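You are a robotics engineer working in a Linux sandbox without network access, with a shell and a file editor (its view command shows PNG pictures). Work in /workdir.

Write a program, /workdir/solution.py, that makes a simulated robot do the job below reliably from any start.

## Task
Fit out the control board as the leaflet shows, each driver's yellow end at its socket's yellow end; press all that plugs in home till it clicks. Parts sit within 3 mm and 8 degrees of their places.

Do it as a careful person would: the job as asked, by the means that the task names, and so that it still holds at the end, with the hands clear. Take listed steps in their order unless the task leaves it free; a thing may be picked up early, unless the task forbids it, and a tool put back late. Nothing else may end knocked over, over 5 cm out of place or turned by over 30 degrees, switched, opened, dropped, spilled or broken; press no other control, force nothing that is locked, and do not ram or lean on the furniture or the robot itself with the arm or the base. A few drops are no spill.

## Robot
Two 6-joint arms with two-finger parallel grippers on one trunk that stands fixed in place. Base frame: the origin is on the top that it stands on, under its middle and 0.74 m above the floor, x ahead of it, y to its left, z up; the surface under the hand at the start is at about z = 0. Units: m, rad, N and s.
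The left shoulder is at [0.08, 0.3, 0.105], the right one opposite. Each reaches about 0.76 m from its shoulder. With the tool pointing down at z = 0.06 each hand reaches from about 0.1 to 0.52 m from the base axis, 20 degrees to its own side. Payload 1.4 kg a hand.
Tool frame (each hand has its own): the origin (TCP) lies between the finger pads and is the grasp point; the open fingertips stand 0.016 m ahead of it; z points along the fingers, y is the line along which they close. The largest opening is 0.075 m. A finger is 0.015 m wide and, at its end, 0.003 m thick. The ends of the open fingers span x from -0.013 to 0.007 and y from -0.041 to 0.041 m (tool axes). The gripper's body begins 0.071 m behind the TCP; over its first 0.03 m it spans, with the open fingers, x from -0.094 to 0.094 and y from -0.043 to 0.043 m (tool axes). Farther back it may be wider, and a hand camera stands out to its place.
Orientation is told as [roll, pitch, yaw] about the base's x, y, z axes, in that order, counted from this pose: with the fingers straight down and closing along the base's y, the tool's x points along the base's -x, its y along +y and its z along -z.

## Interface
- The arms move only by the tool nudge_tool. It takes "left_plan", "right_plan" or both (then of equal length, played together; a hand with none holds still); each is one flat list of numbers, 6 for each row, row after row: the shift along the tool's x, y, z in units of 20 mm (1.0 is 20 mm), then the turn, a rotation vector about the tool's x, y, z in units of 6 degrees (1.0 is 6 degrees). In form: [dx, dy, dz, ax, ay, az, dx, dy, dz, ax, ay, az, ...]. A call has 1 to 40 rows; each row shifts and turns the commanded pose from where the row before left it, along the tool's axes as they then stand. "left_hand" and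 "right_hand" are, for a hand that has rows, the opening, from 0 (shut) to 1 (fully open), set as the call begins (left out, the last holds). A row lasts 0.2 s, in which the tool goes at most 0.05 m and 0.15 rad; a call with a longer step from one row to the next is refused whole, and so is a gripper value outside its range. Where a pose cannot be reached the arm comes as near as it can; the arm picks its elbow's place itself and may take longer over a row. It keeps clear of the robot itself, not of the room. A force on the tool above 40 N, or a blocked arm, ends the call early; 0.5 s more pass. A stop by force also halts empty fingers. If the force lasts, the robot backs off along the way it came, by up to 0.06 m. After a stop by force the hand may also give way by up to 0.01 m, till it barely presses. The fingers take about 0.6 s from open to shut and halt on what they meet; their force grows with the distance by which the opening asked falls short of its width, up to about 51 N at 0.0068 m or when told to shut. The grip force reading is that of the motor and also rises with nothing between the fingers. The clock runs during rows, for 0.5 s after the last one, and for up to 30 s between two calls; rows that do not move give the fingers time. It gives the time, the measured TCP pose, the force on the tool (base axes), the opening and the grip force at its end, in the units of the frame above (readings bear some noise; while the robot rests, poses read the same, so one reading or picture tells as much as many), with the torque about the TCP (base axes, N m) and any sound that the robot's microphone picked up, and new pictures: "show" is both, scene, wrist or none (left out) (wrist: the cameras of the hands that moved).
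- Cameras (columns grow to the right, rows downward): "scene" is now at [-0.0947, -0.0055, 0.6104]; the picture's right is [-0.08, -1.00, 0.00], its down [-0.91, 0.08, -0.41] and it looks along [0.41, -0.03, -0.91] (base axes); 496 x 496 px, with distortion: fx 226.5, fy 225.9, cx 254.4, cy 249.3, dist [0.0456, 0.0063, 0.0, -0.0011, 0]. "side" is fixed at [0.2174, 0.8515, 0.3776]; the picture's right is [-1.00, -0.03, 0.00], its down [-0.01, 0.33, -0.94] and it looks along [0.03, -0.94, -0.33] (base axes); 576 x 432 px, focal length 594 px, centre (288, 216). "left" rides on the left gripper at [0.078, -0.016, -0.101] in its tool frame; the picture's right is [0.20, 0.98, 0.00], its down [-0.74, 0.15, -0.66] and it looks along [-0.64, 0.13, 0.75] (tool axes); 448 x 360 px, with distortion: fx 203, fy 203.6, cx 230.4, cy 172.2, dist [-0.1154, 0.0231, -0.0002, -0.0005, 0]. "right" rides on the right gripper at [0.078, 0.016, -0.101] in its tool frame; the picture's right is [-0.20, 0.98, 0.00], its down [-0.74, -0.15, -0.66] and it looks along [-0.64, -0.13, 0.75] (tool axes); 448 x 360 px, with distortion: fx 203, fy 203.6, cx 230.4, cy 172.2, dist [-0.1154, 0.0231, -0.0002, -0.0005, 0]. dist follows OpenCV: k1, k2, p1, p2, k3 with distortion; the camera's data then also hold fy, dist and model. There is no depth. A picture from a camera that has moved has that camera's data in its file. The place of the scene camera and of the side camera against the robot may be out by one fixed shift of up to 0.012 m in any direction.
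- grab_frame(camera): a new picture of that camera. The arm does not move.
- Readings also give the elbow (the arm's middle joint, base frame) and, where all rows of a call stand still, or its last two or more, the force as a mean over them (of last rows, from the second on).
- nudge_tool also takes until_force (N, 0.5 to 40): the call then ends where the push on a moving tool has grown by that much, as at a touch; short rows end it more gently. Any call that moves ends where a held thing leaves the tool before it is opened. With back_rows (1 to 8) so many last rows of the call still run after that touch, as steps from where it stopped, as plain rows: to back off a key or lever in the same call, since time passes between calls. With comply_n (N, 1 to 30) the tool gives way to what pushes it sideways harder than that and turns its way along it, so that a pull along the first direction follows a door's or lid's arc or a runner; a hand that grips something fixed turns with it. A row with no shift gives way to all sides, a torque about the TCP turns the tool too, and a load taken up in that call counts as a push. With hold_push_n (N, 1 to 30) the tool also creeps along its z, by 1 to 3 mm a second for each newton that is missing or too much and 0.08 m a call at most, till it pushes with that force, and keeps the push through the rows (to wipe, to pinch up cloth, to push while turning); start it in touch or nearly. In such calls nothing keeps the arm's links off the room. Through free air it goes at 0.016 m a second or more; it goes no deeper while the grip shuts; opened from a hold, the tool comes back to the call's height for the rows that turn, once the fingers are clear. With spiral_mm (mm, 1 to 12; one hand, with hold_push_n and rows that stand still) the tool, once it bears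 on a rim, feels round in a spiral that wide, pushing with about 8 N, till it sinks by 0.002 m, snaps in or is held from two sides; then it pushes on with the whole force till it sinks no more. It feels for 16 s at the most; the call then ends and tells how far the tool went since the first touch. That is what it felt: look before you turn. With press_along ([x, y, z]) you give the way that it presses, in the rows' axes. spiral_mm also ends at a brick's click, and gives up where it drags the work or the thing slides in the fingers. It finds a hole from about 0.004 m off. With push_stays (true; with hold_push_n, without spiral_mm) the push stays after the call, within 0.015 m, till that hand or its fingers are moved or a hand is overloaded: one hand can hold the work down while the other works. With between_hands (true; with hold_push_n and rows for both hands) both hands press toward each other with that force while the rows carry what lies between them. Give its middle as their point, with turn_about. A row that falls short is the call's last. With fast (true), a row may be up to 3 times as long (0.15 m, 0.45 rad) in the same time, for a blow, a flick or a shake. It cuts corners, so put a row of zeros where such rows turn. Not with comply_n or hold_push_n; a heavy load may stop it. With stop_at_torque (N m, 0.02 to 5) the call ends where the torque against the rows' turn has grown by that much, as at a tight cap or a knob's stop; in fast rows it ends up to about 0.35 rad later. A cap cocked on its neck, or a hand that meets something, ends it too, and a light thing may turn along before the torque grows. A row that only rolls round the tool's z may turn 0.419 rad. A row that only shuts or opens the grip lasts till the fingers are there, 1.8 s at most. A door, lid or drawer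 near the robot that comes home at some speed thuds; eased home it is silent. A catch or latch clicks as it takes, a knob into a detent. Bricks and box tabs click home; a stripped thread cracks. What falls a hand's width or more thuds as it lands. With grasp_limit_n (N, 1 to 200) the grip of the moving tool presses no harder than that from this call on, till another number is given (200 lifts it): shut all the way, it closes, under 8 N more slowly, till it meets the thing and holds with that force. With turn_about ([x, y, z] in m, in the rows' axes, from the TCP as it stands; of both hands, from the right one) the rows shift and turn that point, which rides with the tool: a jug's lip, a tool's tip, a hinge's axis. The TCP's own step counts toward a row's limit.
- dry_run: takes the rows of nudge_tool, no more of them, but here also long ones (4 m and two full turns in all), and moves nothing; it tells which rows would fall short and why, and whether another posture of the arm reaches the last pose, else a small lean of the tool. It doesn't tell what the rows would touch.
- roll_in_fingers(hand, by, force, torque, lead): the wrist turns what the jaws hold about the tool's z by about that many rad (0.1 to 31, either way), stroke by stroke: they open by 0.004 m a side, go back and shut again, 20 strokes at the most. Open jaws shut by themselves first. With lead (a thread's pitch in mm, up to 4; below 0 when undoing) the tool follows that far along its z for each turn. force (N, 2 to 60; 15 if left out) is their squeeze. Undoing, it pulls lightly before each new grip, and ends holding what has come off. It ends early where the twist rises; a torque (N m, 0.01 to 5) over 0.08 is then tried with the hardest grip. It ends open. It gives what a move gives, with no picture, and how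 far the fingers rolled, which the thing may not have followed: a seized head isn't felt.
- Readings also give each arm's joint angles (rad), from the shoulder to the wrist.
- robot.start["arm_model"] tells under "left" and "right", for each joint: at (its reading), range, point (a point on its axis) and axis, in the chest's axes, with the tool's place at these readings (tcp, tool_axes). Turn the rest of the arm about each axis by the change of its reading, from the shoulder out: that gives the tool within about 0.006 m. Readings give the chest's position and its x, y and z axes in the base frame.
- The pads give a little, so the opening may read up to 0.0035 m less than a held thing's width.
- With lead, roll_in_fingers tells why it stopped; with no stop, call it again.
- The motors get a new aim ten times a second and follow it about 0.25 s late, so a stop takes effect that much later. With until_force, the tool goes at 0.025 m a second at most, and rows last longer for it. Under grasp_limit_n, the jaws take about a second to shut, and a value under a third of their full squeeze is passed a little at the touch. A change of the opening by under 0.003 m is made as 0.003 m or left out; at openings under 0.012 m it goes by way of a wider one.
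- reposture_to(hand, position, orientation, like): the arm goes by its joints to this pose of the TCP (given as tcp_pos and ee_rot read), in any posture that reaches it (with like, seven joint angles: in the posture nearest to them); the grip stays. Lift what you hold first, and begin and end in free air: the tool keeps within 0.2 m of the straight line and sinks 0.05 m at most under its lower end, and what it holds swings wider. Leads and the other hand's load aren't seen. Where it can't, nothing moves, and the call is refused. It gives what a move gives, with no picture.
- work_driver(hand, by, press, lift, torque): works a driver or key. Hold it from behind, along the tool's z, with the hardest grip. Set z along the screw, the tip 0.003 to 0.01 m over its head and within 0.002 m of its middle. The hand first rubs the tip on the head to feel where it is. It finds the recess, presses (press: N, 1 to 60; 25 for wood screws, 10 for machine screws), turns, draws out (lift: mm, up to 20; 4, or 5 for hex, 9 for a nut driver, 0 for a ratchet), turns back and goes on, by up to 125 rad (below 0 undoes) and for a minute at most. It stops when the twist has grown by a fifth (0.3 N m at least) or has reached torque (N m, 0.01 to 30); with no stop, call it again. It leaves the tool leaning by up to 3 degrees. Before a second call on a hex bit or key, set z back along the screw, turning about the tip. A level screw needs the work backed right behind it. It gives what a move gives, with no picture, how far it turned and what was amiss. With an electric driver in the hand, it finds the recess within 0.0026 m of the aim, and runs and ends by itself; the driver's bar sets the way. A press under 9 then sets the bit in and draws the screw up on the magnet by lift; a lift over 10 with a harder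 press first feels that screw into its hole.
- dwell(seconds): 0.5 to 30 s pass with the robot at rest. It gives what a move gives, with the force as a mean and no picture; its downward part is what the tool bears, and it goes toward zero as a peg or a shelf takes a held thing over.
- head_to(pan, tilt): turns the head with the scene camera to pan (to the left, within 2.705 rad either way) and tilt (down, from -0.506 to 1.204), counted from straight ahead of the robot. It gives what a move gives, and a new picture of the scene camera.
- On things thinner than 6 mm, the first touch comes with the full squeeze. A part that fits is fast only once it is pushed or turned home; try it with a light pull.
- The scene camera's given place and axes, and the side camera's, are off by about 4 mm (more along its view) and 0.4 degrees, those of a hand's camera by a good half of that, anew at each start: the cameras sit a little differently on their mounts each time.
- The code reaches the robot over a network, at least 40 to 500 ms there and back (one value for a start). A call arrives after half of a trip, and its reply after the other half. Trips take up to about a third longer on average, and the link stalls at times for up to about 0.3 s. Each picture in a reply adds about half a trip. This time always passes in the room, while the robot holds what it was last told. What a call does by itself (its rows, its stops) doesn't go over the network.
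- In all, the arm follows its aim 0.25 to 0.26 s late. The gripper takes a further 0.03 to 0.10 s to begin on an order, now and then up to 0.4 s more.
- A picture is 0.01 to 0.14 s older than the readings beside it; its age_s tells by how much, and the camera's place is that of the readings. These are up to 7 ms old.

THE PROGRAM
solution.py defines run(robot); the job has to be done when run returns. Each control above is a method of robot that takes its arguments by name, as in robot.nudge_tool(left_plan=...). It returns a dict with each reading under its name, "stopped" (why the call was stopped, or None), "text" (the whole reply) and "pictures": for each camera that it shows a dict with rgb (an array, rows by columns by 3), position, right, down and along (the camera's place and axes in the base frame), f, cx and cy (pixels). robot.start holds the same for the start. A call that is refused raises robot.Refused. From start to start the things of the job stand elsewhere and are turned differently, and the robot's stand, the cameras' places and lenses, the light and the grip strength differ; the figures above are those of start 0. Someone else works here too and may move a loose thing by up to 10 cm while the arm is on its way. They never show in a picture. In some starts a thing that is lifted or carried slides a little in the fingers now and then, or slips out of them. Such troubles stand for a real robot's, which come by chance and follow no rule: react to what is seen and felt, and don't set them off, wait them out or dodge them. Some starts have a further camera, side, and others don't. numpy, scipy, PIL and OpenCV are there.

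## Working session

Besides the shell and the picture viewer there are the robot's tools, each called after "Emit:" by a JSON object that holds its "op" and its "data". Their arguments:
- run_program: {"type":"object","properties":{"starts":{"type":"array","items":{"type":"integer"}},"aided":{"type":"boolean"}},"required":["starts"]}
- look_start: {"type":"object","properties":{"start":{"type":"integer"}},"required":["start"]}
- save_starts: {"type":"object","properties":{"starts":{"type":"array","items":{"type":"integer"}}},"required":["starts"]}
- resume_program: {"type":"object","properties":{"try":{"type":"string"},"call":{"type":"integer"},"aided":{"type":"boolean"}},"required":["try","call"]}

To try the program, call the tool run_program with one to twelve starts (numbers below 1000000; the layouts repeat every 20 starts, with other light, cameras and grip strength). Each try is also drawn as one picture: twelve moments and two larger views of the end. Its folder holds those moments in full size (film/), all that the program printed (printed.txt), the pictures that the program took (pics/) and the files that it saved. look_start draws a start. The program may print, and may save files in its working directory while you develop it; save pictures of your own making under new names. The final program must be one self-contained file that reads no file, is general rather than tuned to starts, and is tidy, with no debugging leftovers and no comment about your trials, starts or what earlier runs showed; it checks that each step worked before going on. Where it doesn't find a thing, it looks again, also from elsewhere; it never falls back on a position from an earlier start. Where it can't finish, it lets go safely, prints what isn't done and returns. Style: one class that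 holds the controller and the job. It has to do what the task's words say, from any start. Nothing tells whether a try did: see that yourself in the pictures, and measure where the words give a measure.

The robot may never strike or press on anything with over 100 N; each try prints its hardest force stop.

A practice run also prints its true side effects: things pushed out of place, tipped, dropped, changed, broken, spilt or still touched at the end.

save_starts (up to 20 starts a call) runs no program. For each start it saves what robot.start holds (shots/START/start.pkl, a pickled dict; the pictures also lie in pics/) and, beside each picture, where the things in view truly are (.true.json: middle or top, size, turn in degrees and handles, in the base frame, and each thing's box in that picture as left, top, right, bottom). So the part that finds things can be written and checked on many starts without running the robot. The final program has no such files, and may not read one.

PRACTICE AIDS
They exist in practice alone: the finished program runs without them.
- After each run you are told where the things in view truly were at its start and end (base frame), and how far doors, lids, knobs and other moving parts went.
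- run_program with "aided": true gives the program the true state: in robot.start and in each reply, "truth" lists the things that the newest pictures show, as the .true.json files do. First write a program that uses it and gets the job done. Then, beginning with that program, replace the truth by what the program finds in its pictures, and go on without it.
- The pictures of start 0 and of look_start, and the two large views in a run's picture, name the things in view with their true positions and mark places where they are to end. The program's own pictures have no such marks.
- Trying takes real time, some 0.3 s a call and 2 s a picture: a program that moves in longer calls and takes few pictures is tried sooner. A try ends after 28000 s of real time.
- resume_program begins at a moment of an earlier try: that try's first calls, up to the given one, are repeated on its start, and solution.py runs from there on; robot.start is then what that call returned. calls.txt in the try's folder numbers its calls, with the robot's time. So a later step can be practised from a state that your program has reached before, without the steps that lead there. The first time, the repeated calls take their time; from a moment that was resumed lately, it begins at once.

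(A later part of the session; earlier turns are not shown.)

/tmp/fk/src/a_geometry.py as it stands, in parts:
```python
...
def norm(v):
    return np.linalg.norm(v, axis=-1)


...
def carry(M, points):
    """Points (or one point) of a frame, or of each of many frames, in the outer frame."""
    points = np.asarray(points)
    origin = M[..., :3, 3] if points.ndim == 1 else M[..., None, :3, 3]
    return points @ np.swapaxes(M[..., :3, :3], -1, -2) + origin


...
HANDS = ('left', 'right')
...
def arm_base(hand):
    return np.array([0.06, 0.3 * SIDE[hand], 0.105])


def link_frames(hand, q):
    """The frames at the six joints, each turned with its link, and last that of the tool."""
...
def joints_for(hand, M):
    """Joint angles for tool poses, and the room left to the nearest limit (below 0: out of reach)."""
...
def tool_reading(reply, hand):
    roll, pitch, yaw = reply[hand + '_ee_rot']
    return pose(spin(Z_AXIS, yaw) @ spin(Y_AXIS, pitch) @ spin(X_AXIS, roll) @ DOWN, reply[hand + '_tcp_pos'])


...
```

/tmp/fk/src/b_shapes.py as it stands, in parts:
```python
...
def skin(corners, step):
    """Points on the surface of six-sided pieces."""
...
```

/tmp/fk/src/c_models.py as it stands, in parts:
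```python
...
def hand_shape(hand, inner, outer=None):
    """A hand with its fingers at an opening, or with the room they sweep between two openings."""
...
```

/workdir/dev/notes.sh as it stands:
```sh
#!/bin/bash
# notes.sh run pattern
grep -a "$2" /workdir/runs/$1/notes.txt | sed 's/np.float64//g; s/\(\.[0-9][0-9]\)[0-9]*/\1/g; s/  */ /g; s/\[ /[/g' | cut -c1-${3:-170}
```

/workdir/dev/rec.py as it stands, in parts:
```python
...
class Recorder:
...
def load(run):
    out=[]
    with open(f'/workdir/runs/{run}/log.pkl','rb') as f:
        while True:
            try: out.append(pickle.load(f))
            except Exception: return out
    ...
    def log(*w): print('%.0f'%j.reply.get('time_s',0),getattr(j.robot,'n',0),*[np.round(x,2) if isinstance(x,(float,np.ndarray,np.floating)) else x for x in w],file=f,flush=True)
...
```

```bash
cd /workdir; dev/notes.sh 021_start8 '' 190 | awk '$2>=222 && $2<=275' | grep -v ' large'; echo; dev/notes.sh 021_start3 '' 190 | awk '$2>=195 && $2<=225' | grep -v ' large'; echo;  dev/notes.sh 021_start6 '' 190 | awk '$2>=455 && $2<=480' | grep -v ' large'
```

```text
423 222 settle right 5 [-0.82 -1.28 0.99 -2.95 1.21 -0.16]
425 223 press right 5 [2.08 4.39 6.43] [-0.58 -0.69 2.64 6.08 -3.35 -2.01] 
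426 224 PECK [0.25 -2. ] [1.16 -0.78 6.41 21.96 -3.45 -3.73]
431 230 settle right 5 [0.2 0.31 -1.59 -1.08 -1.03 -2.91]
433 231 press right 5 [0.27 -1.18 11.25] [-0.95 0.09 3.02 3.33 -4.15 -2.53] 
434 232 PECK [0.25 -2. ] [0.04 -2.66 9.01 6.95 -6.83 -4.23]
437 233 press right 10 [-0.06 -0.72 15.21] [-1.08 0.21 -1.6 -5.27 4.96 0.53] 
438 234 press right 14 [-0.82 -2.2 16.7 ] [-1.37 0.18 -2.4 -7.78 10.75 1.58] 
439 235 press right 18 [-0.89 -2.49 20.58] [-1.3 0.3 -3.61 -11.35 12.61 -0.43] 
441 236 press right 24 [-0.04 -0.88 26.95] [-3.5 -0.99 -6.56 -16.48 17.6 4.07] 
444 238 part driver right right near True area 614 colour 0.76 values [0.65] miss [-0.14 -0.61 -0.63 -51.39 3.9 22.22] odds -1.93
445 239 part driver right left near True area 285 colour 0.43 values [0.43] miss [-0.75 0.56 0.34 2.54 5.8 -16.63] odds -1.72
445 239 SEAT 4 False [1.72 -2.15 7.54 43.4 8.83 -9.35] 8.05
451 245 settle right 5 [0.2 -0.41 0.92 -1.7 4.03 -1.61]
453 246 press right 5 [-0.15 -0.99 10.81] [-0.53 0.4 3.2 1.77 1.25 0.47] 
454 247 PECK [1.25 0.75] [-0.85 2.64 5.66 8.44 2.06 4.92]
459 253 settle right 5 [0.46 -1.79 1. -5.8 2.64 0.31]
461 254 press right 5 [0.59 0.84 7.3 ] [-0.42 -0.23 2.32 2.15 -0.12 -1.76] 
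462 255 PECK [1.25 0.75] [0.57 2.2 5.44 11.44 1.98 -2.73]
467 261 settle right 5 [-0.38 -0.2 0.07 -1.95 -0.39 -1.03]
468 262 press right 5 [0.85 2.22 6.49] [-1.16 -0.73 1.73 -0.71 2.71 4.46] 
469 263 PECK [1.25 0.75] [-0.36 0.09 7.07 1.8 4.29 5.79]
472 266 settle right 2 [2.28 6.94 0.51 25.38 -7.52 -5.68]
474 267 press right 5 [-1.16 -1.14 6.21] [-0.95 0.28 3.13 6.8 4.33 3.43] 
475 268 PECK [1.25 0.75] [2.74 -7.92 7.73 -21.68 5.81 4.88]
475 268 SETBACK the driver is held off its socket
476 269 PLAN X driver 0.66 ['right'] [0.66]
483 272 part driver right right near True area 612 colour 0.74 values [0.93] miss [-0.15 -0.27 -0.53 11.75 -5.32 -1.83] odds -2.39
487 275 settle right 3 [0.41 -0.73 -0.05 -1.39 1.38 -1.27]

414 195 settle left 3 [-0.73 -0.06 -0.02 -1.65 -0.73 0.43]
415 196 part driver None left near True area 925 colour 0.82 values [1.61] miss [0.01 0.1 -0.14 -1.21 4.36 3.15] odds -7.14
419 200 settle left 3 [-0.46 -0.21 0.77 1.38 0.22 -3.18]
420 201 shut left 18.4 20.0 51.2
421 202 settle left 0 [0.57 1.16 2.98 4.63 -8.91 -1.68]
422 203 part driver left left near True area 1097 colour 0.78 values [2.37] miss [0.19 0.38 -0.76 -0.27 1.6 7.44] odds -2.41
422 203 PLAN Y driver 4.4 ['left', 'right', 'left'] [0.45 0.2 0.75]
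428 205 part driver left left near True area 1097 colour 0.45 values [1.61] miss [-0.01 0.03 -0.24 -0.23 0.65 1.66] odds -5.29
436 208 part driver left right near True area 465 colour -0.56 values [0.3] miss [0.3 0.02 0.06 -2.54 -17.34 -15.92] odds -2.93
440 212 settle right 3 [0.41 -0.35 -0.24 -4.59 2.46 -4.34]
440 213 part driver left right near True area 593 colour -0.48 values [0.32] miss [-0.01 0.16 -0.11 -3.76 -11.02 -4.36] odds -5.05
444 217 settle right 3 [-0.73 0.91 0.47 0.3 -1.84 2.52]
445 218 part driver left right near True area 589 colour -0.47 values [0.45] miss [-0.01 0.1 -0.11 -3.78 -5.26 1.48] odds -5.59
448 221 settle right 2 [-2.22 3.24 2.95 4.73 -6.27 18.94]
448 221 SETBACK the right hand is held off the driver
450 222 PLAN Y driver 5.35 ['left', 'right', 'left'] [0.45 0.17 0.75]
459 225 part driver left left near True area 1097 colour 0.39 values [2.25] miss [0.02 0.02 -0.04 9.18 -2.55 0.36] odds -5.52

818 455 press right 5 [0.56 0.99 5.8 ] [0.09 -0.51 0.41 -0.78 0.24 4.98] 
819 456 PECK [0. 0.] [-0.34 0.81 4.37 5.57 -1.91 7.28]
822 457 press right 10 [0.41 0.86 8.94] [-0.53 -1.55 -2.71 -8.37 6.13 1.97] 
824 458 press right 14 [-0.58 0.01 12.57] [-1.11 -2.95 -5.51 -14.21 10.62 1.43] 
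826 459 press right 18 [1.09 1.2 16.11] [-2.36 -3.85 -10.43 -24.52 17.38 3.35] snap
828 460 SEAT 0 True [-1.16 0.33 -2.76 -9.22 3.94 12.61] -2.64
830 462 settle right 0 [1.33 3.66 8.55 25.07 -14.03 3.74]
832 463 part driver board right near True area 444 colour 1.04 values [0.94] miss [-0.96 0.9 0.19 1.05 10.69 8.95] odds -2.43
832 463 END extruder driver True True [-0.12 0.72 -2.05 -2.76 14.27 12.19]
832 463 STEP 10 A fuse
840 466 part fuse None right near True area 471 colour 1.62 values [1.97] miss [0.19 1.06 0.83 13.99 -2.43 11.58] odds -2.26
844 470 settle right 3 [-0.43 -0.27 0.46 0.95 0.11 2.02]
845 471 part fuse None right near True area 622 colour 1.05 values [1.29] miss [-0.1 -0.11 -0.02 -2.22 2.45 0.06] odds -6.48
847 473 settle right 2 [0.35 0.26 -0.04 2.49 0.35 1.71]
848 474 part fuse None right near True area 621 colour 0.99 values [1.26] miss [0.06 0.12 -0.04 2.1 0.02 4.13] odds -6.83
851 477 settle right 2 [0.05 -3.33 -11.82 -15.03 7.14 -0.1 ]
851 477 SETBACK the right hand is held off the fuse
```

```bash
cd /workdir; dev/notes.sh 021_start8 '' 190 | awk '$2>=100 && $2<=222' | grep -v ' large' | head -70; cd dev; cat > t59.py <<'EOF'
from rec import *
from a_geometry import *
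L=load(sys.argv[1]); a,b=map(int,sys.argv[2:4])
for n in range(a,b+1):
    name,kw,r=L[n]
    for h in HANDS:
        if h+'_plan' in kw:
            M=tool_reading(L[n-1][2] if h+'_tcp_pos' in L[n-1][2] else r,h); rows=np.reshape(kw[h+'_plan'],(-1,6))
            print(n,h,len(rows),'asked',M[:3,:3]@rows[:,:3].sum(0)*20,'went',(tool_reading(r,h)-M)[:3,3]*1e3,'at',np.array(r[h+'_tcp_pos'])*1e3,'F',r[h+'_contact_force'],kw.get(h+'_hand',''),r['stopped'] or '')
EOF
python3 t59.py 021_start6 470 479; python3 t59.py 021_start3 214 222;  python3 t59.py 021_start11 186 194
```

```text
274 100 part driver left right near True area 370 colour 0.5 values [0.1] miss [0.91 -1.58 0.22 -2.5 10.52 27.88] odds -1.57
278 104 settle right 3 [0.14 0.12 1. 0.05 1.21 2.36]
279 105 part driver left right wide True area 479 colour 0.57 values [0.04 0.05 0.06] miss [0.07 -2.02 1.4 4.27 3.7 1.21] odds -1.55
283 109 settle right 3 [-0.54 0.01 -0.66 0.1 -0.73 0.84]
283 110 part driver left right near True area 459 colour 0.49 values [0.29] miss [-0.05 -0.05 -0.12 0.77 1.78 1.84] odds -5.04
287 114 settle right 3 [-1.42 -0.07 -0.26 2.83 7.42 3.67]
288 115 shut right 14.5 15.2 54.0
291 117 settle left 0 [0.1 0.91 2.25 3.51 1.81 4.56]
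292 118 part driver right right near True area 587 colour 0.9 values [1.3] miss [-0.16 0.72 -0.9 9.78 -8.17 -18.44] odds -2.0
293 119 part driver right left near False area 233 colour -1.21 values [-1.4] miss [-0.12 0.72 0.36 4.57 0.61 -5.52] odds -3.24
298 120 PLAN X driver 0.66 ['right'] [0.66]
302 122 part driver right right near True area 593 colour 0.79 values [0.94] miss [-0.06 -0.06 -0.13 4.83 -1.82 -2.37] odds -3.05
306 126 settle right 4 [-0.3 0.71 0.49 -2.3 1.93 0.88]
307 127 part driver right right near True area 595 colour 0.73 values [0.61] miss [-0.06 0.07 -0.81 6.03 -1.25 0.19] odds -3.65
311 130 settle right 3 [-0.28 -0.24 0.09 -1.75 2.01 1.59]
313 131 press right 5 [1.52 2.73 6.87] [-0.46 0.05 0.23 6.86 6.38 4.48] 
313 132 PECK [0. 0.] [-0.36 0.47 4.47 13.09 7.79 2.7 ]
316 133 press right 10 [-0.33 -0.45 8.55] [-0.84 -0.32 -1.57 -1.95 10.99 5.54] 
317 134 press right 14 [-0.22 0.35 12.13] [-0.99 -0.78 -4.37 -10.24 18.65 6.34] 
318 135 press right 18 [0.36 0.37 15.21] [-1.88 -1.06 -5.04 -9.29 22.54 8.44] 
320 136 press right 22 [0.63 0.84 20.26] [-2.63 -1.03 -5.94 -12.42 25.2 7.69] 
322 138 part driver right right near True area 590 colour 0.78 values [0.58] miss [-0. 0.08 -0.95 -1.43 -0.85 0.74] odds -3.65
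322 138 SEAT 0 False [0.1 0.44 3.96 -0.45 21.66 6.31] 4.12
330 140 part driver right left near True area 286 colour 0.56 values [0.52] miss [-0.38 0.32 0.04 -6.97 -14.81 -7.29] odds -2.09
335 146 settle right 5 [-0.76 -0.23 0.65 0.02 -0.13 1.75]
337 147 press right 5 [-0.18 -0.14 5.07] [-0.91 -0.08 2.42 5.6 -8.51 0.73] 
338 148 PECK [0.25 -0.75] [0.78 -0.57 6.33 17.68 -5.03 -1.15]
340 149 press right 10 [0.44 0.83 9.46] [-1.31 0.19 -1.9 -5.35 0.57 1.48] 
342 150 press right 14 [-0.18 0.78 12.78] [-2.03 -0.27 -3.19 -7.2 1.44 -0.51] 
343 151 press right 18 [1.13 2.14 17.05] [-1.98 -0.25 -5.68 -4.43 2.27 2.01] 
344 152 press right 22 [-0.09 0.99 19.61] [-2.6 -0.69 -6.47 -6.21 3.18 2.01] 
347 154 part driver right right near True area 595 colour 0.73 values [0.56] miss [-0.16 -0.26 -0.17 1.14 6.77 2.05] odds -2.96
348 155 part driver right left near True area 282 colour 0.65 values [0.57] miss [-0.18 0.13 0.05 -8.52 -13.42 -7.26] odds -3.09
348 155 SEAT 1 False [-0.22 0.55 2.8 29.58 -6.58 3.2 ] 3.15
354 161 settle right 5 [0.03 0.84 1.79 5.14 -1.95 0.51]
356 162 press right 5 [-0.24 0.25 3.12] [-0.25 -0.4 2.84 9.4 2.73 -0.3 ] 
357 163 PECK [0.25 1.5 ] [1.12 0.36 5.47 6.84 6.15 -2.73]
362 169 settle right 5 [0.33 0.82 1.08 5.52 -1.17 0.86]
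364 170 press right 5 [-0.73 -0.39 0.46] [0.42 -0.56 3.12 4.38 -2.36 -2.01] 
365 171 PECK [0.25 1.5 ] [1.52 0.16 6.05 8.32 -2.83 -7.1 ]
370 177 settle right 5 [-0.57 1.14 1.03 4.18 -1.35 -0.21]
372 178 press right 5 [-0.19 0.96 1.3 ] [-0.57 0.07 3.23 5.09 5.15 3.69] 
373 179 PECK [0.25 1.5 ] [1.07 0.71 6.4 0.13 8.21 2.43]
375 182 settle right 2 [-3.44 -6.33 -20.83 -48.93 21.68 -7.24]
377 183 press right 5 [0.01 0.26 0.58] [-3.53 -6.96 -7.46 -24.12 13.69 -1.67] 
378 184 PECK [0.25 1.5 ] [-1.04 -1.22 20.64 32.71 0.37 7.75]
380 185 press right 10 [-0.68 -0.98 5.66] [-2.83 -5.99 -12.07 -28.38 22.57 0.87] 
382 187 part driver right right near True area 616 colour 0.58 values [0.45] miss [-0.21 -0.65 -0.64 0.79 7.1 2.48] odds -2.36
384 188 part driver right left wide True area 288 colour 0.53 values [0.21 0.29] miss [-1.46 0.87 0.86 21.99 38.04 0.35] odds 0.42
384 188 SEAT 2 False [-0.79 -7.38 7.95 -23.14 12.49 9.83] 8.28
390 194 settle right 5 [-0.64 -1.05 -0.2 0.14 4.38 2.14]
392 195 press right 5 [0.23 1.57 6.39] [0.14 0.65 1.9 5.87 0.29 3.91] 
393 196 PECK [0.5 1.25] [0.64 3.65 6.96 13.9 -2.22 0.32]
398 202 settle right 5 [0.56 -0.26 -0.77 2.06 -2.01 -0.76]
400 203 press right 5 [-0.82 -0.96 5.12] [-0.22 0.11 0.79 -4.39 0.18 1.41] 
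401 204 PECK [0.5 1.25] [-0.76 1.47 6.86 -4.91 -2.69 -0.52]
403 207 settle right 3 [-0.03 -0.25 0.28 2.24 -1.51 1.72]
405 208 press right 5 [-1.09 -0.1 6.17] [-0.16 0.03 1.32 4.56 2.04 3.2 ] 
406 209 PECK [0.5 1.25] [0.75 1.86 5.75 3.83 8.17 2.63]
409 210 press right 10 [-1.38 -0.87 9.75] [-1.29 -0.21 -2.29 -5.69 4.09 2.31] 
410 211 press right 14 [-0.09 0.86 14.87] [-2.12 -0.9 -4.15 -3.01 4.84 2.92] 
412 212 press right 18 [-0.66 -0.87 17.14] [-3.06 -1.36 -5.13 -6.89 12.32 4.42] 
413 213 press right 24 [-1.38 -0.17 22.53] [-4.54 -3.09 -7.39 -13.86 16.03 6.4 ] 
416 215 part driver right right near True area 586 colour 0.78 values [0.61] miss [-0.11 -0.38 -0.33 -38.84 3.59 6.97] odds -2.34
418 216 part driver right left wide True area 296 colour 0.47 values [0.24 0.27 0.35] miss [0.07 0.06 0.8 -60.48 -99.61 -15.69] odds -1.97
418 216 SEAT 3 False [-0.21 1.14 2.95 62.46 15.51 10.46] 3.7
423 222 settle right 5 [-0.82 -1.28 0.99 -2.95 1.21 -0.16]
470 right 1 asked [-0.12 -0.42  0.58] went [ 0.3 -0.2  0.1] at [ 162.6 -176.6   25.8] F [-0.3, -0.4, 0.3]  
471 right 1 asked [0. 0. 0.] went [0. 0. 0.] at [ 162.6 -176.6   25.8] F [0.0, -0.3, -0.4]  
472 right 1 asked [-0.12 -0.29  0.49] went [-0.3 -0.1  0. ] at [ 162.3 -176.7   25.8] F [0.4, 0.7, -0.7]  
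473 right 1 asked [ 0.16 -0.22  0.47] went [-0.2 -0.5  0.5] at [ 162.1 -177.2   26.3] F [0.0, -1.2, 0.4]  
474 right 1 asked [0. 0. 0.] went [0.  0.1 0. ] at [ 162.1 -177.1   26.3] F [0.8, 0.9, -0.4]  
475 right 1 asked [ 0.87  0.25 -8.34] went [ 1.   2.  -3.2] at [ 163.1 -175.1   23.1] F [-0.8, 1.3, 0.9]  
476 right 1 asked [-0.16 -1.81 -5.17] went [-0.1 -0.2 -0.1] at [ 163.  -175.3   23. ] F [-0.9, -0.1, -0.1]  
477 right 1 asked [ 0.17  3.37 10.27] went [-0.2  1.6  6.8] at [ 162.8 -173.7   29.8] F [-0.1, -1.0, -0.2]  
478 right 2 asked [-1.94  0.45 29.94] went [-1.3 -0.2 29.7] at [ 161.5 -173.9   59.5] F [0.6, 1.2, -1.1]  
479 right 1 asked [0. 0. 0.] went [-0.3  0.7 -0.1] at [ 161.2 -173.2   59.4] F [-0.1, -0.1, -0.5] 0.41327193397550643 
214 right 1 asked [ 0.52 -0.7  -0.1 ] went [ 0.6 -1.  -0.5] at [300.3  -9.9 142.9] F [0.3, 0.7, 0.4]  
215 right 1 asked [-0.09  0.3   0.37] went [-0.5  0.8  0.3] at [299.8  -9.1 143.2] F [-1.5, -0.9, 0.6]  
216 right 1 asked [ 0.4  -0.49  0.04] went [-0.7  0.5 -0.7] at [299.1  -8.6 142.5] F [1.1, 0.6, 0.6]  
217 right 1 asked [ 1.09 -0.99  0.7 ] went [ 1.8 -1.9  0.2] at [300.9 -10.5 142.7] F [0.2, 0.0, 0.0]  
218 right 1 asked [0. 0. 0.] went [-0.2  0.2  0. ] at [300.7 -10.3 142.7] F [-0.5, 0.0, 1.1]  
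219 right 2 asked [ 6.96 15.84 -6.44] went [ 7.2 11.9 -9.9] at [307.9   1.6 132.8] F [-1.6, -3.5, -0.3]  
220 right 1 asked [-0.38  4.05  3.36] went [-0.3  1.5  0.6] at [307.6   3.1 133.4] F [-1.8, -2.1, -0.1]  
221 right 1 asked [ 0.38 -6.73 -5.97] went [ 1.9 -0.8 -0.2] at [309.5   2.3 133.2] F [1.6, 1.4, 0.1]  
222 left 3 asked [ 12.08  26.98 -11.76] went [10.2 23.5 -8.4] at [308.2  44.3 146.9] F [-0.2, 0.0, 1.7]  
186 left 1 asked [0.42 0.68 2.72] went [0.8 0.2 4.6] at [536.8 158.6  43.3] F [6.0, 0.2, -0.3]  
187 left 1 asked [-0.37  0.48 -1.86] went [-0.4  1.2 -2.6] at [536.4 159.8  40.7] F [2.6, 0.0, 0.9]  
188 left 1 asked [ 0.04 -0.72  0.75] went [-0.5 -0.8 -0.2] at [535.9 159.   40.5] F [-0.5, 1.0, 0.0]  
189 left 1 asked [0. 0. 0.] went [ 0.  -0.1  0.2] at [535.9 158.9  40.7] F [-0.9, -0.5, -0.4]  
190 left 1 asked [  1.81  -3.63 -11.25] went [ 4.5 -3.4 -1.7] at [540.4 155.5  39. ] F [-2.2, 0.2, 1.2]  
191 left 1 asked [-2.68 -0.24 -9.54] went [-1.5  0.  -3.2] at [538.9 155.5  35.8] F [2.4, 0.0, 4.5]  
192 left 1 asked [-1.17 -0.25 -6.33] went [-3.7  0.8 -5.1] at [535.2 156.3  30.7] F [1.3, 0.1, 1.1]  
193 left 1 asked [ 2.54 -1.05 -1.23] went [  2.8  -0.6 -11.4] at [538.  155.7  19.3] F [2.4, -1.0, 1.5]  
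194 left 2 asked [-2.71  9.17 28.46] went [-4.   5.6 18.5] at [534.  161.3  37.8] F [-2.3, 0.4, -1.0]  
```

```bash
cd /workdir/dev; python3 t59.py 021_start8 171 186; python3 t59.py 021_start8 262 268; python3 - <<'EOF'
from rec import *
for run,ns in (('021_start6',(475,476)),('021_start8',(180,181,182)),('021_start11',(190,))):
    L=load(run)
    for n in ns: print(run,n,L[n][2]['text'][:420].replace('\n',' | '))
EOF
```

```text
171 right 2 asked [ 4.18  5.33 19.93] went [ 0.5 -0.4  0.5] at [288.9  94.5  76.5] F [-2.2, -2.5, -5.6]  
172 right 1 asked [-0.5   1.79  1.49] went [-1.1  1.2 -0.1] at [287.8  95.7  76.4] F [-2.7, -3.0, -7.0]  
173 right 1 asked [0.64 0.58 1.58] went [ 0.5 -0.1  0.3] at [288.3  95.6  76.7] F [-0.9, -1.5, -6.4]  
174 right 1 asked [0.17 0.67 1.27] went [0.1 0.1 0.4] at [288.4  95.7  77.1] F [1.7, 2.6, -3.8]  
175 right 1 asked [0.09 0.56 0.86] went [-0.4  0.1  0.4] at [288.   95.8  77.5] F [0.1, 1.3, -9.0]  
176 right 1 asked [0.49 0.46 0.46] went [ 0.   0.1 -0.4] at [288.   95.9  77.1] F [-0.1, 0.1, -4.6]  
177 right 1 asked [0.5  0.35 0.86] went [ 1.1 -0.8 -0.2] at [289.1  95.1  76.9] F [-0.8, -0.8, -7.0]  
178 right 6 asked [ -4.1   -6.41 -20.66] went [-0.5  0.  -0.8] at [288.6  95.1  76.1] F [-0.6, 1.4, 1.0]  
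179 right 2 asked [ 3.38  5.91 20.03] went [0.5 0.  0.7] at [289.1  95.1  76.8] F [-3.2, -4.6, -8.2]  
180 right 1 asked [-0.55  1.13  1.14] went [ 0.  4. 11.] at [289.1  99.1  87.8] F [2.5, 4.3, 0.2]  
181 right 1 asked [-0.53 -2.87 -9.87] went [ 0.7 -2.5 -1.4] at [289.8  96.6  86.4] F [-2.9, -3.0, -1.2]  
182 right 1 asked [ 1.52  2.7  18.41] went [ 1.6  4.7 13. ] at [291.4 101.3  99.4] F [-1.2, -1.7, -2.5]  
183 right 6 asked [ -3.63  -5.37 -21.37] went [ -3.2  -6.4 -11.6] at [288.2  94.9  87.8] F [0.2, 0.1, 0.8]  
184 right 1 asked [ 0.45 -0.98  9.63] went [-2.1 -1.2  3.1] at [286.1  93.7  90.9] F [2.5, 4.1, 0.9]  
185 right 8 asked [ -7.53 -11.62 -33.29] went [ -2.4  -5.5 -12.2] at [283.7  88.2  78.7] F [-1.0, -1.1, 4.4]  
186 right 2 asked [ 5.33  6.35 20.92] went [ 0.8 -0.1  1.3] at [284.5  88.1  80. ] F [-0.2, -1.7, -1.2]  
262 right 6 asked [ -4.11  -5.63 -20.55] went [-1.1 -0.7 -2.3] at [287.8  94.9  77.6] F [1.0, 2.5, 5.5]  
263 right 1 asked [ 2.65  4.4  18.4 ] went [-0.9  0.5  1.9] at [286.9  95.4  79.5] F [2.4, 4.8, 2.1]  
264 right 1 asked [ 1.67 -0.03  0.47] went [-0.9 -5.1 -0.1] at [286.   90.3  79.4] F [-2.6, -4.9, -1.2]  
265 right 1 asked [2.6  5.05 0.57] went [ 1.6 -1.  -0.1] at [287.6  89.3  79.3] F [-3.8, -3.4, -1.0]  
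266 right 1 asked [ -3.61 -11.12  -0.84] went [-1.2 -1.   0.1] at [286.4  88.3  79.4] F [-1.1, -1.3, -0.2]  
267 right 7 asked [ -4.06  -5.82 -19.99] went [-0.9  0.1 -0.9] at [285.5  88.4  78.5] F [-2.6, -3.1, 5.2]  
268 right 2 asked [ 2.93  5.44 19.24] went [ 1.1 -1.4  1.5] at [286.6  87.   80. ] F [2.8, 4.6, 3.2]  
021_start6 475 time_s: 849.5 | left_tcp_pos: [0.2672, 0.3742, 0.2135] | left_ee_rot: [0.004, -0.688, 0.351] | left_contact_force: [1.0, 0.3, -0.3] | left_wrist_torque: [0.0, 0.0, 0.02] | left_gripper_width: 0.0262 | left_gripper_force: 0.1 | left_joint angles: [-0.337, -0.597, 0.0, 1.984, 1.066, 1.581, 0.01] | left_elbow: [-0.0608, 0.2568, 0.3231] | right_tcp_pos: [0.1631, -0.1751, 0.0231] | right_ee_rot: [0.003, 0.096, 2.948] | right_contact_force: [-0
021_start6 476 time_s: 850.5 | left_tcp_pos: [0.2672, 0.3741, 0.2135] | left_ee_rot: [0.004, -0.688, 0.351] | left_contact_force: [0.0, 1.5, 0.2] | left_wrist_torque: [-0.04, 0.03, -0.01] | left_gripper_width: 0.0262 | left_gripper_force: 0.0 | left_joint angles: [-0.337, -0.597, 0.0, 1.984, 1.066, 1.581, 0.01] | left_elbow: [-0.0608, 0.2568, 0.3231] | right_tcp_pos: [0.163, -0.1753, 0.023] | right_ee_rot: [0.003, 0.096, 2.948] | right_contact_force: [-
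021_start8 180 time_s: 373.7 | left_tcp_pos: [0.3095, 0.2015, 0.1027] | left_ee_rot: [0.323, 0.921, 2.269] | left_contact_force: [-0.8, -0.1, 0.1] | left_wrist_torque: [0.02, 0.01, 0.0] | left_gripper_width: 0.0262 | left_gripper_force: 0.1 | left_joint angles: [-0.264, -0.159, 0.0, 2.505, 0.744, 0.613, 1.871] | left_elbow: [0.039, 0.2939, 0.3659] | right_tcp_pos: [0.2891, 0.0991, 0.0878] | right_ee_rot: [0.002, -0.304, 1.093] | right_contact_force: [2.
021_start8 181 time_s: 374.5 | left_tcp_pos: [0.3095, 0.2015, 0.1027] | left_ee_rot: [0.323, 0.921, 2.269] | left_contact_force: [0.6, 0.5, 0.0] | left_wrist_torque: [-0.02, 0.0, -0.02] | left_gripper_width: 0.0262 | left_gripper_force: 0.0 | left_joint angles: [-0.264, -0.159, 0.0, 2.505, 0.744, 0.613, 1.871] | left_elbow: [0.039, 0.2939, 0.3659] | right_tcp_pos: [0.2898, 0.0966, 0.0864] | right_ee_rot: [0.0, -0.305, 1.087] | right_contact_force: [-2.9
021_start8 182 time_s: 375.4 | left_tcp_pos: [0.3095, 0.2015, 0.1027] | left_ee_rot: [0.323, 0.921, 2.269] | left_contact_force: [0.1, 0.1, 0.2] | left_wrist_torque: [0.04, 0.0, 0.02] | left_gripper_width: 0.0262 | left_gripper_force: 0.0 | left_joint angles: [-0.264, -0.159, 0.0, 2.505, 0.744, 0.613, 1.871] | left_elbow: [0.039, 0.2939, 0.3659] | right_tcp_pos: [0.2914, 0.1013, 0.0994] | right_ee_rot: [0.002, -0.335, 1.093] | right_contact_force: [-1.2
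021_start11 190 time_s: 417.3 | left_tcp_pos: [0.5404, 0.1555, 0.039] | left_ee_rot: [0.024, -0.344, -1.297] | left_contact_force: [-2.2, 0.2, 1.2] | left_wrist_torque: [0.01, 0.0, -0.02] | left_gripper_width: 0.0214 | left_gripper_force: 0.1 | left_joint angles: [0.271, 0.881, 0.0, 0.892, 1.164, 1.292, -0.993] | left_elbow: [0.2751, 0.2398, 0.273] | right_tcp_pos: [0.2643, -0.374, 0.2112] | right_ee_rot: [0.014, -0.684, -0.361] | right_contact_force: [1
```

```bash
cd /workdir/dev; python3 - <<'EOF'
from rec import *
import glob,collections,re
L=load('021_start6')
for n in (475,476): print(n,L[n][2]['text'][420:].replace('\n',' | ')); print({k:v for k,v in L[n][2].items() if 'left' not in k and 'right' not in k and k!='text'})
del L
for run in sorted(glob.glob('/workdir/runs/021_*')):
    L=load(run.split('/')[-1]); c=collections.defaultdict(list)
    for n,(name,kw,r) in enumerate(L):
        for line in r.get('text','').split('\n'):
            if not re.match(r'(time_s|left_|right_|chest|head|heard)',line): c[re.sub(r'[-\d.]+','#',line)[:230]].append(n)
    print(run)
    for k,v in c.items(): print('  ',len(v),v[:8],k)
    del L
EOF
```

```text
475 .8, 1.3, 0.9] | right_wrist_torque: [-0.07, -0.01, -0.02] | right_gripper_width: 0.0309 | right_gripper_force: 0.1 | right_joint angles: [1.253, -0.447, 0.0, 2.601, 0.981, 1.665, -1.695] | right_elbow: [0.031, -0.389, 0.3429] | right joints allow a turn about the tool's z of: [1.396, 0.0] | chest position: [-0.0001, -0.0, 0.1051] | chest axes: [[1.0, 0.0, 0.0], [0.0, 1.0, 0.0], [0.0, 0.0, 1.0]] | head pan, tilt: [0.218, 1.0]
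{'stopped': None, 'time_s': 849.5, 'chest position': [-0.0001, -0.0, 0.1051], 'chest axes': [[1.0, 0.0, 0.0], [0.0, 1.0, 0.0], [0.0, 0.0, 1.0]], 'head pan, tilt': [0.218, 1.0], 'pictures': {}}
476 0.9, -0.1, -0.1] | right_wrist_torque: [0.01, 0.03, 0.02] | right_gripper_width: 0.0309 | right_gripper_force: 0.1 | right_joint angles: [1.255, -0.447, 0.0, 2.601, 0.981, 1.665, -1.695] | right_elbow: [0.031, -0.389, 0.3429] | right hand out of reach, approached as far as the arm can: row 1 (row 1: the arm would meet the robot's body; short by 0.006 m and 0.017 rad) | right joints allow a turn about the tool's z of: [1.396, 0.0] | chest position: [-0.0001, -0.0, 0.1051] | chest axes: [[1.0, 0.0, 0.0], [0.0, 1.0, 0.0], [0.0, 0.0, 1.0]] | head pan, tilt: [0.218, 1.0]
{'stopped': None, 'time_s': 850.5, 'chest position': [-0.0001, -0.0, 0.1051], 'chest axes': [[1.0, 0.0, 0.0], [0.0, 1.0, 0.0], [0.0, 0.0, 1.0]], 'head pan, tilt': [0.218, 1.0], 'pictures': {}}
/workdir/runs/021_start0
   564 [1, 4, 5, 6, 7, 8, 9, 10] left joints allow a turn about the tool's z of: [#, #]
   522 [2, 15, 16, 17, 18, 19, 20, 21] right joints allow a turn about the tool's z of: [#, #]
   2 [3, 296] taken
   4 [50, 51, 82, 83] left hand out of reach, approached as far as the arm can: row # (row #: the arm would meet the robot's body; short by # m and # rad)
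/workdir/runs/021_start11
   560 [1, 4, 5, 6, 7, 8, 9, 10] left joints allow a turn about the tool's z of: [#, #]
   400 [2, 15, 16, 17, 18, 19, 20, 21] right joints allow a turn about the tool's z of: [#, #]
   3 [3, 128, 809] taken
   4 [69, 70, 91, 92] right hand out of reach, approached as far as the arm can: row # (row #: the arm would meet the robot's body; short by # m and # rad)
   2 [84, 85] left hand out of reach, approached as far as the arm can: row # (row #: the arm would meet the robot's body; short by # m and # rad)
/workdir/runs/021_start2
   575 [1, 4, 5, 6, 7, 8, 9, 10] left joints allow a turn about the tool's z of: [#, #]
   547 [2, 15, 16, 17, 18, 19, 20, 21] right joints allow a turn about the tool's z of: [#, #]
   3 [3, 323, 966] taken
   1 [91] right hand out of reach, approached as far as the arm can: row # (row #: the arm would meet the robot's body; short by # m and # rad)
   222 [903, 904, 905, 906, 907, 908, 909, 910] stops so far: #
   1 [903] stopped in row # (right hand): the arm was blocked (hand on something outside); the commanded pose is now the measured one
/workdir/runs/021_start3
   449 [1, 4, 5, 6, 7, 8, 9, 10] left joints allow a turn about the tool's z of: [#, #]
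   193 [2, 15, 16, 17, 18, 19, 20, 21] right joints allow a turn about the tool's z of: [#, #]
   1 [3] taken
   1 [403] stopped in row # (left hand): the held thing left the tool; the commanded pose is now the measured one
/workdir/runs/021_start6
   461 [1, 4, 5, 6, 7, 8, 9, 10] left joints allow a turn about the tool's z of: [#, #]
   567 [2, 15, 16, 17, 18, 19, 20, 21] right joints allow a turn about the tool's z of: [#, #]
   2 [3, 1012] taken
   1 [476] right hand out of reach, approached as far as the arm can: row # (row #: the arm would meet the robot's body; short by # m and # rad)
   3 [960, 980, 1025] right hand out of reach, approached as far as the arm can: row # (row #: the arm would meet the other arm; short by # m and # rad)
   3 [1028, 1029, 1030] right hand out of reach, approached as far as the arm can: row # (row #: joint # at its end (# is at the shoulder); short by # m and # rad)
/workdir/runs/021_start8
   89 [1, 4, 5, 6, 7, 8, 9, 10] left joints allow a turn about the tool's z of: [#, #]
   513 [2, 15, 16, 17, 18, 19, 20, 21] right joints allow a turn about the tool's z of: [#, #]
   1 [3] taken
```

```bash
cd /workdir/dev; cat > t60.py <<'EOF'
from rec import *
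from c_models import *
import glob,re
ev=[];ok=[]
for run in sorted(glob.glob('/workdir/runs/0[12]*/log.pkl')):
    L=load(run.split('/')[-2])
    for n,(name,kw,r) in enumerate(L):
        t=r.get('text','')
        for h in HANDS:
            if h+'_plan' in kw:
                q=joints_for(h,tool_reading(r,h))[0]
                m=re.search(h+r" hand out of reach.*?robot's body; short by (\S+) m and (\S+)",t)
                (ev if m else ok).append((h,q,run.split('/')[-2],n,m and m.groups()))
    del L
pickle.dump((ev,ok),open('/tmp/body.pkl','wb'))
for h,q,run,n,m in ev:
    F=link_frames(h,q); P=carry(F[-1],hand_shape(h,.03).verts); k=P[:,0].argmin()
    print(run,n,h,m,'q',q,'tcp',F[-1,:3,3]*1e3//1,'wrist',F[4,:3,3]*1e3//1,'elbow',F[2,:3,3]*1e3//1,'rear',P[k]*1e3//1)
EOF
python3 t60.py | cut -c1-230
```

```text
012_start0 81 right ('0.01', '0.052') q [-0.43 -0.11  2.05  1.53 -0.32 -0.41] tcp [ 175. -314.   64.] wrist [ 243. -385.  205.] elbow [  52. -297.  367.] rear [  92. -346.  160.]
012_start0 83 right ('0.003', '0.087') q [-0.35 -0.1   2.05  1.55 -0.23 -0.21] tcp [ 169. -309.   67.] wrist [ 250. -370.  206.] elbow [  53. -298.  367.] rear [  97. -325.  175.]
012_start2 77 right ('0.005', '0.122') q [ 0.08 -0.19  2.07  1.5  -0.2  -0.09] tcp [ 168. -262.   67.] wrist [ 252. -285.  215.] elbow [  30. -303.  364.] rear [  92. -265.  178.]
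012_start2 78 right ('0.006', '0.14') q [ 0.08 -0.19  2.07  1.5  -0.2  -0.09] tcp [ 168. -262.   67.] wrist [ 252. -285.  215.] elbow [  30. -303.  364.] rear [  92. -265.  178.]
012_start3 86 left ('0.018', '0.105') q [ 0.34 -0.18  2.04  1.53 -0.21 -0.01] tcp [155. 369.  73.] wrist [244. 365. 220.] elbow [ 33. 290. 364.] rear [ 91. 326. 179.]
012_start3 87 left ('0.019', '0.122') q [ 0.34 -0.18  2.04  1.53 -0.21 -0.01] tcp [155. 369.  73.] wrist [244. 365. 220.] elbow [ 33. 290. 364.] rear [ 91. 325. 179.]
012_start6 63 right ('0.003', '0.122') q [ 0.66 -0.45  2.13  1.37 -0.21 -0.01] tcp [ 145. -191.   76.] wrist [ 188. -201.  242.] elbow [ -16. -359.  342.] rear [  54. -248.  157.]
012_start6 74 right ('0.002', '0.087') q [ 0.14 -0.05  2.04  1.56  0.14 -0.07] tcp [ 166. -311.   65.] wrist [ 265. -271.  199.] elbow [  65. -300.  368.] rear [ 101. -284.  180.]
012_start6 77 right ('0.004', '0.122') q [-0.03 -0.08  2.06  1.51  0.16  0.07] tcp [ 167. -327.   58.] wrist [ 264. -307.  199.] elbow [  57. -300.  368.] rear [ 104. -304.  171.]
012_start6 78 right ('0.003', '0.105') q [-0.03 -0.08  2.06  1.51  0.16  0.06] tcp [ 167. -327.   58.] wrist [ 264. -307.  199.] elbow [  57. -300.  368.] rear [ 104. -305.  171.]
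012_start7 75 right ('0.016', '0.087') q [-0.13 -0.11  2.07  1.5   0.12  0.1 ] tcp [ 163. -329.   57.] wrist [ 258. -326.  200.] elbow [  50. -299.  367.] rear [ 101. -300.  169.]
012_start7 76 right ('0.017', '0.105') q [-0.13 -0.11  2.07  1.5   0.12  0.1 ] tcp [ 163. -329.   57.] wrist [ 258. -326.  200.] elbow [  50. -299.  367.] rear [ 101. -300.  169.]
012_start8 73 right ('0.013', '0.087') q [-0.16 -0.23  2.05  1.52  0.29  0.08] tcp [ 166. -362.   77.] wrist [ 247. -331.  225.] elbow [  20. -294.  362.] rear [  93. -317.  176.]
012_start8 74 right ('0.012', '0.087') q [-0.15 -0.22  2.06  1.52  0.29  0.08] tcp [ 164. -362.   77.] wrist [ 247. -329.  224.] elbow [  21. -295.  362.] rear [  92. -316.  176.]
012_start9 66 left ('0.011', '0.105') q [ 0.85 -0.11  2.07  1.48 -0.06 -0.16] tcp [133. 387.  54.] wrist [193. 453. 201.] elbow [ 53. 292. 367.] rear [102. 416. 119.]
012_start9 67 left ('0.014', '0.122') q [ 0.85 -0.11  2.07  1.48 -0.06 -0.16] tcp [133. 387.  54.] wrist [193. 453. 201.] elbow [ 53. 292. 367.] rear [102. 416. 119.]
012_start9 100 left ('0.006', '0.122') q [-0.65 -0.31  2.14  1.33  0.07 -0.07] tcp [157. 207.  52.] wrist [203. 189. 217.] elbow [ 11. 337. 356.] rear [ 63. 238. 143.]
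012_start9 101 left ('0.016', '0.087') q [-0.65 -0.31  2.14  1.33  0.07 -0.06] tcp [158. 207.  53.] wrist [204. 190. 218.] elbow [ 10. 337. 356.] rear [ 64. 240. 144.]
012_start9 105 right ('0.016', '0.087') q [-0.34 -0.31  2.12  1.39 -0.03  0.07] tcp [ 182. -335.   59.] wrist [ 230. -360.  222.] elbow [   3. -281.  356.] rear [  97. -300.  152.]
017_start0 80 left ('0.012', '0.07') q [ 0.05 -0.25  2.03  1.62 -0.04  0.16] tcp [158. 318.  88.] wrist [242. 308. 237.] elbow [ 14. 297. 360.] rear [ 82. 295. 197.]
017_start0 81 left ('0.017', '0.105') q [ 0.04 -0.25  2.03  1.62 -0.04  0.15] tcp [158. 318.  88.] wrist [242. 308. 238.] elbow [ 13. 297. 360.] rear [ 82. 295. 197.]
017_start2 73 right ('0.011', '0.105') q [ 0.1  -0.16  2.08  1.38  0.39 -0.07] tcp [ 203. -353.   62.] wrist [ 263. -281.  207.] elbow [  37. -303.  365.] rear [ 110. -306.  148.]
017_start2 74 right ('0.013', '0.122') q [ 0.1  -0.16  2.08  1.38  0.39 -0.07] tcp [ 203. -353.   62.] wrist [ 263. -281.  206.] elbow [  38. -303.  365.] rear [ 110. -306.  147.]
021_start0 50 left ('0.002', '0.122') q [ 0.8  -0.64  2.15  1.29  0.37  0.04] tcp [205. 365. 100.] wrist [155. 399. 262.] elbow [-37. 200. 315.] rear [ 81. 304. 173.]
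021_start0 51 left ('0.003', '0.14') q [ 0.81 -0.65  2.15  1.29  0.37  0.04] tcp [205. 365. 100.] wrist [155. 399. 262.] elbow [-37. 199. 315.] rear [ 81. 304. 173.]
021_start0 82 left ('0.018', '0.122') q [ 0.18 -0.3   2.08  1.4  -0.32  0.08] tcp [183. 379.  76.] wrist [242. 333. 231.] elbow [  2. 289. 357.] rear [ 94. 341. 165.]
021_start0 83 left ('0.014', '0.087') q [ 0.18 -0.3   2.08  1.41 -0.32  0.08] tcp [183. 379.  77.] wrist [242. 333. 231.] elbow [  2. 289. 357.] rear [ 94. 341. 165.]
021_start11 69 right ('0.013', '0.07') q [-0.17 -0.5   2.12  1.33  0.19 -0.32] tcp [ 199. -369.   84.] wrist [ 217. -328.  250.] elbow [ -45. -282.  336.] rear [  81. -328.  182.]
021_start11 70 right ('0.018', '0.105') q [-0.17 -0.5   2.12  1.33  0.19 -0.32] tcp [ 199. -369.   84.] wrist [ 217. -328.  250.] elbow [ -45. -282.  336.] rear [  81. -328.  182.]
021_start11 84 left ('0.01', '0.14') q [-0.18 -0.27  2.12  1.28  0.11  0.41] tcp [210. 272.  47.] wrist [249. 266. 214.] elbow [ 10. 308. 359.] rear [113. 310. 131.]
021_start11 85 left ('0.009', '0.122') q [-0.18 -0.27  2.12  1.28  0.11  0.41] tcp [210. 272.  47.] wrist [249. 266. 214.] elbow [ 11. 308. 359.] rear [113. 310. 132.]
021_start11 91 right ('0.003', '0.035') q [ 0.91 -0.2   2.12  1.3  -0.18 -0.01] tcp [ 125. -169.   44.] wrist [ 182. -143.  204.] elbow [  39. -326.  363.] rear [  58. -233.  142.]
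021_start11 92 right ('0.006', '0.07') q [ 0.91 -0.2   2.12  1.3  -0.18 -0.02] tcp [ 125. -169.   44.] wrist [ 182. -143.  204.] elbow [  39. -326.  363.] rear [  58. -233.  142.]
021_start2 91 right ('0.005', '0.035') q [-0.51 -0.31  2.12  1.25  0.24 -0.18] tcp [ 176. -420.   61.] wrist [ 226. -394.  224.] elbow [   6. -271.  356.] rear [  88. -366.  141.]
021_start6 476 right ('0.006', '0.017') q [ 1.26 -0.45  2.36  1.22  0.1  -1.69] tcp [ 162. -176.   23.] wrist [ 104. -164.  184.] elbow [  30. -390.  342.] rear [  50. -202.  113.]
```

```bash
cd /workdir/dev; cat > t61.py <<'EOF'
from rec import *
from c_models import *
ev,ok=pickle.load(open('/tmp/body.pkl','rb'))
P=skin(np.array([hand_shape('left',.03).corners[k] for k in (4,5,10,11,12,13)]),.01)
def seg(P,a,b):
    t=np.clip((P-a)@(b-a)/((b-a)@(b-a)),0,1); return norm(P-a-t[:,None]*(b-a)).min()
def feats(h,q):
    F=link_frames(h,q); W=carry(F[-1],P); R=carry(F[-1],np.array([[-.075,0,-.085]]))
    return np.array([seg(W,F[1,:3,3],F[2,:3,3]),seg(W,arm_base(h)*[1,1,0],arm_base(h)),seg(R,F[1,:3,3],F[2,:3,3]),seg(R,arm_base(h)*[1,1,0],arm_base(h)),seg(W,np.array([0,0,0.]),np.array([0,0,.5])),seg(F[-1:,:3,3],arm_base(h)*[1,1,0],arm_base(h))])*1e3
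for h,q,run,n,m in ev: print(run,n,feats(h,q).round())
A=np.array([feats(h,q) for h,q,*_ in ok]); print(len(A)); print(np.percentile(A,[0,.1,.5,1,3],axis=0).round())
for k in np.argsort(A[:,0])[:12]: print(ok[k][2:4],A[k].round(),ok[k][1])
EOF
python3 t61.py | cut -c1-150
```

```text
012_start0 81 [100. 119. 190. 210. 346. 116.]
012_start0 83 [ 97. 117. 187. 207. 338. 110.]
012_start2 77 [ 97. 117. 187. 207. 284. 116.]
012_start2 78 [ 97. 117. 187. 207. 284. 116.]
012_start3 86 [ 97. 117. 189. 209. 362. 118.]
012_start3 87 [ 97. 117. 189. 209. 362. 118.]
012_start6 63 [104. 123. 192. 211. 205. 139.]
012_start6 74 [ 92. 112. 185. 205. 305. 107.]
012_start6 77 [ 98. 118. 188. 208. 325. 111.]
012_start6 78 [ 98. 117. 188. 208. 325. 111.]
012_start7 75 [ 96. 116. 185. 205. 331. 107.]
012_start7 76 [ 96. 116. 185. 205. 331. 107.]
012_start8 73 [ 98. 118. 190. 210. 346. 123.]
012_start8 74 [ 97. 116. 189. 209. 345. 121.]
012_start9 66 [100. 120. 190. 210. 408. 114.]
012_start9 67 [100. 119. 190. 210. 408. 114.]
012_start9 100 [105. 125. 193. 213. 216. 135.]
012_start9 101 [106. 126. 193. 213. 217. 135.]
012_start9 105 [102. 122. 190. 210. 350. 127.]
017_start0 80 [ 86. 105. 178. 197. 313. 100.]
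017_start0 81 [ 86. 105. 178. 197. 313. 100.]
017_start2 73 [111. 131. 207. 226. 334. 153.]
017_start2 74 [111. 131. 207. 226. 334. 153.]
021_start0 50 [112. 131. 200. 217. 372. 159.]
021_start0 51 [112. 131. 200. 217. 372. 159.]
021_start0 82 [106. 126. 201. 220. 356. 147.]
021_start0 83 [106. 126. 201. 220. 356. 147.]
021_start11 69 [100. 119. 197. 216. 347. 155.]
021_start11 70 [100. 119. 197. 216. 347. 155.]
021_start11 84 [111. 130. 205. 225. 302. 154.]
021_start11 85 [111. 130. 205. 225. 302. 153.]
021_start11 91 [119. 139. 206. 226. 165. 147.]
021_start11 92 [119. 139. 206. 226. 165. 147.]
021_start2 91 [120. 140. 212. 232. 396. 168.]
021_start6 476 [ 75.  94. 123. 143. 128. 162.]
9549
[[ 48.  67. 101. 120.  88. 101.]
 [ 50.  69. 105. 123.  94. 114.]
 [ 72.  91. 122. 141. 113. 126.]
 [ 75.  94. 132. 151. 122. 142.]
 [104. 123. 172. 192. 136. 175.]]
('021_start6', 336) [ 48.  67. 104. 122. 333. 123.] [ 0.62 -0.62  2.32  1.45 -0.06 -1.64]
('021_start6', 347) [ 48.  68. 101. 120. 333. 125.] [ 0.61 -0.63  2.39  1.36 -0.06 -1.63]
('021_start6', 349) [ 49.  69. 102. 121. 333. 126.] [ 0.61 -0.62  2.39  1.36 -0.06 -1.63]
('021_start6', 348) [ 49.  69. 102. 121. 333. 126.] [ 0.61 -0.62  2.39  1.35 -0.06 -1.63]
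('021_start6', 344) [ 49.  69. 105. 123. 333. 126.] [ 0.6  -0.63  2.33  1.43 -0.06 -1.64]
('021_start6', 345) [ 49.  69. 105. 123. 333. 126.] [ 0.6  -0.63  2.33  1.43 -0.06 -1.64]
('021_start6', 338) [ 49.  69. 105. 123. 334. 125.] [ 0.6  -0.62  2.33  1.43 -0.06 -1.65]
('021_start6', 337) [ 49.  69. 105. 123. 334. 125.] [ 0.61 -0.62  2.33  1.43 -0.06 -1.65]
('021_start6', 346) [ 49.  69. 102. 121. 334. 126.] [ 0.61 -0.63  2.38  1.37 -0.06 -1.64]
('021_start6', 350) [ 50.  69. 102. 121. 334. 127.] [ 0.61 -0.63  2.39  1.35 -0.06 -1.63]
('021_start6', 341) [ 50.  70. 105. 123. 334. 126.] [ 0.6  -0.63  2.33  1.43 -0.06 -1.65]
('021_start6', 343) [ 50.  70. 105. 123. 333. 126.] [ 0.6  -0.63  2.33  1.43 -0.06 -1.64]
```

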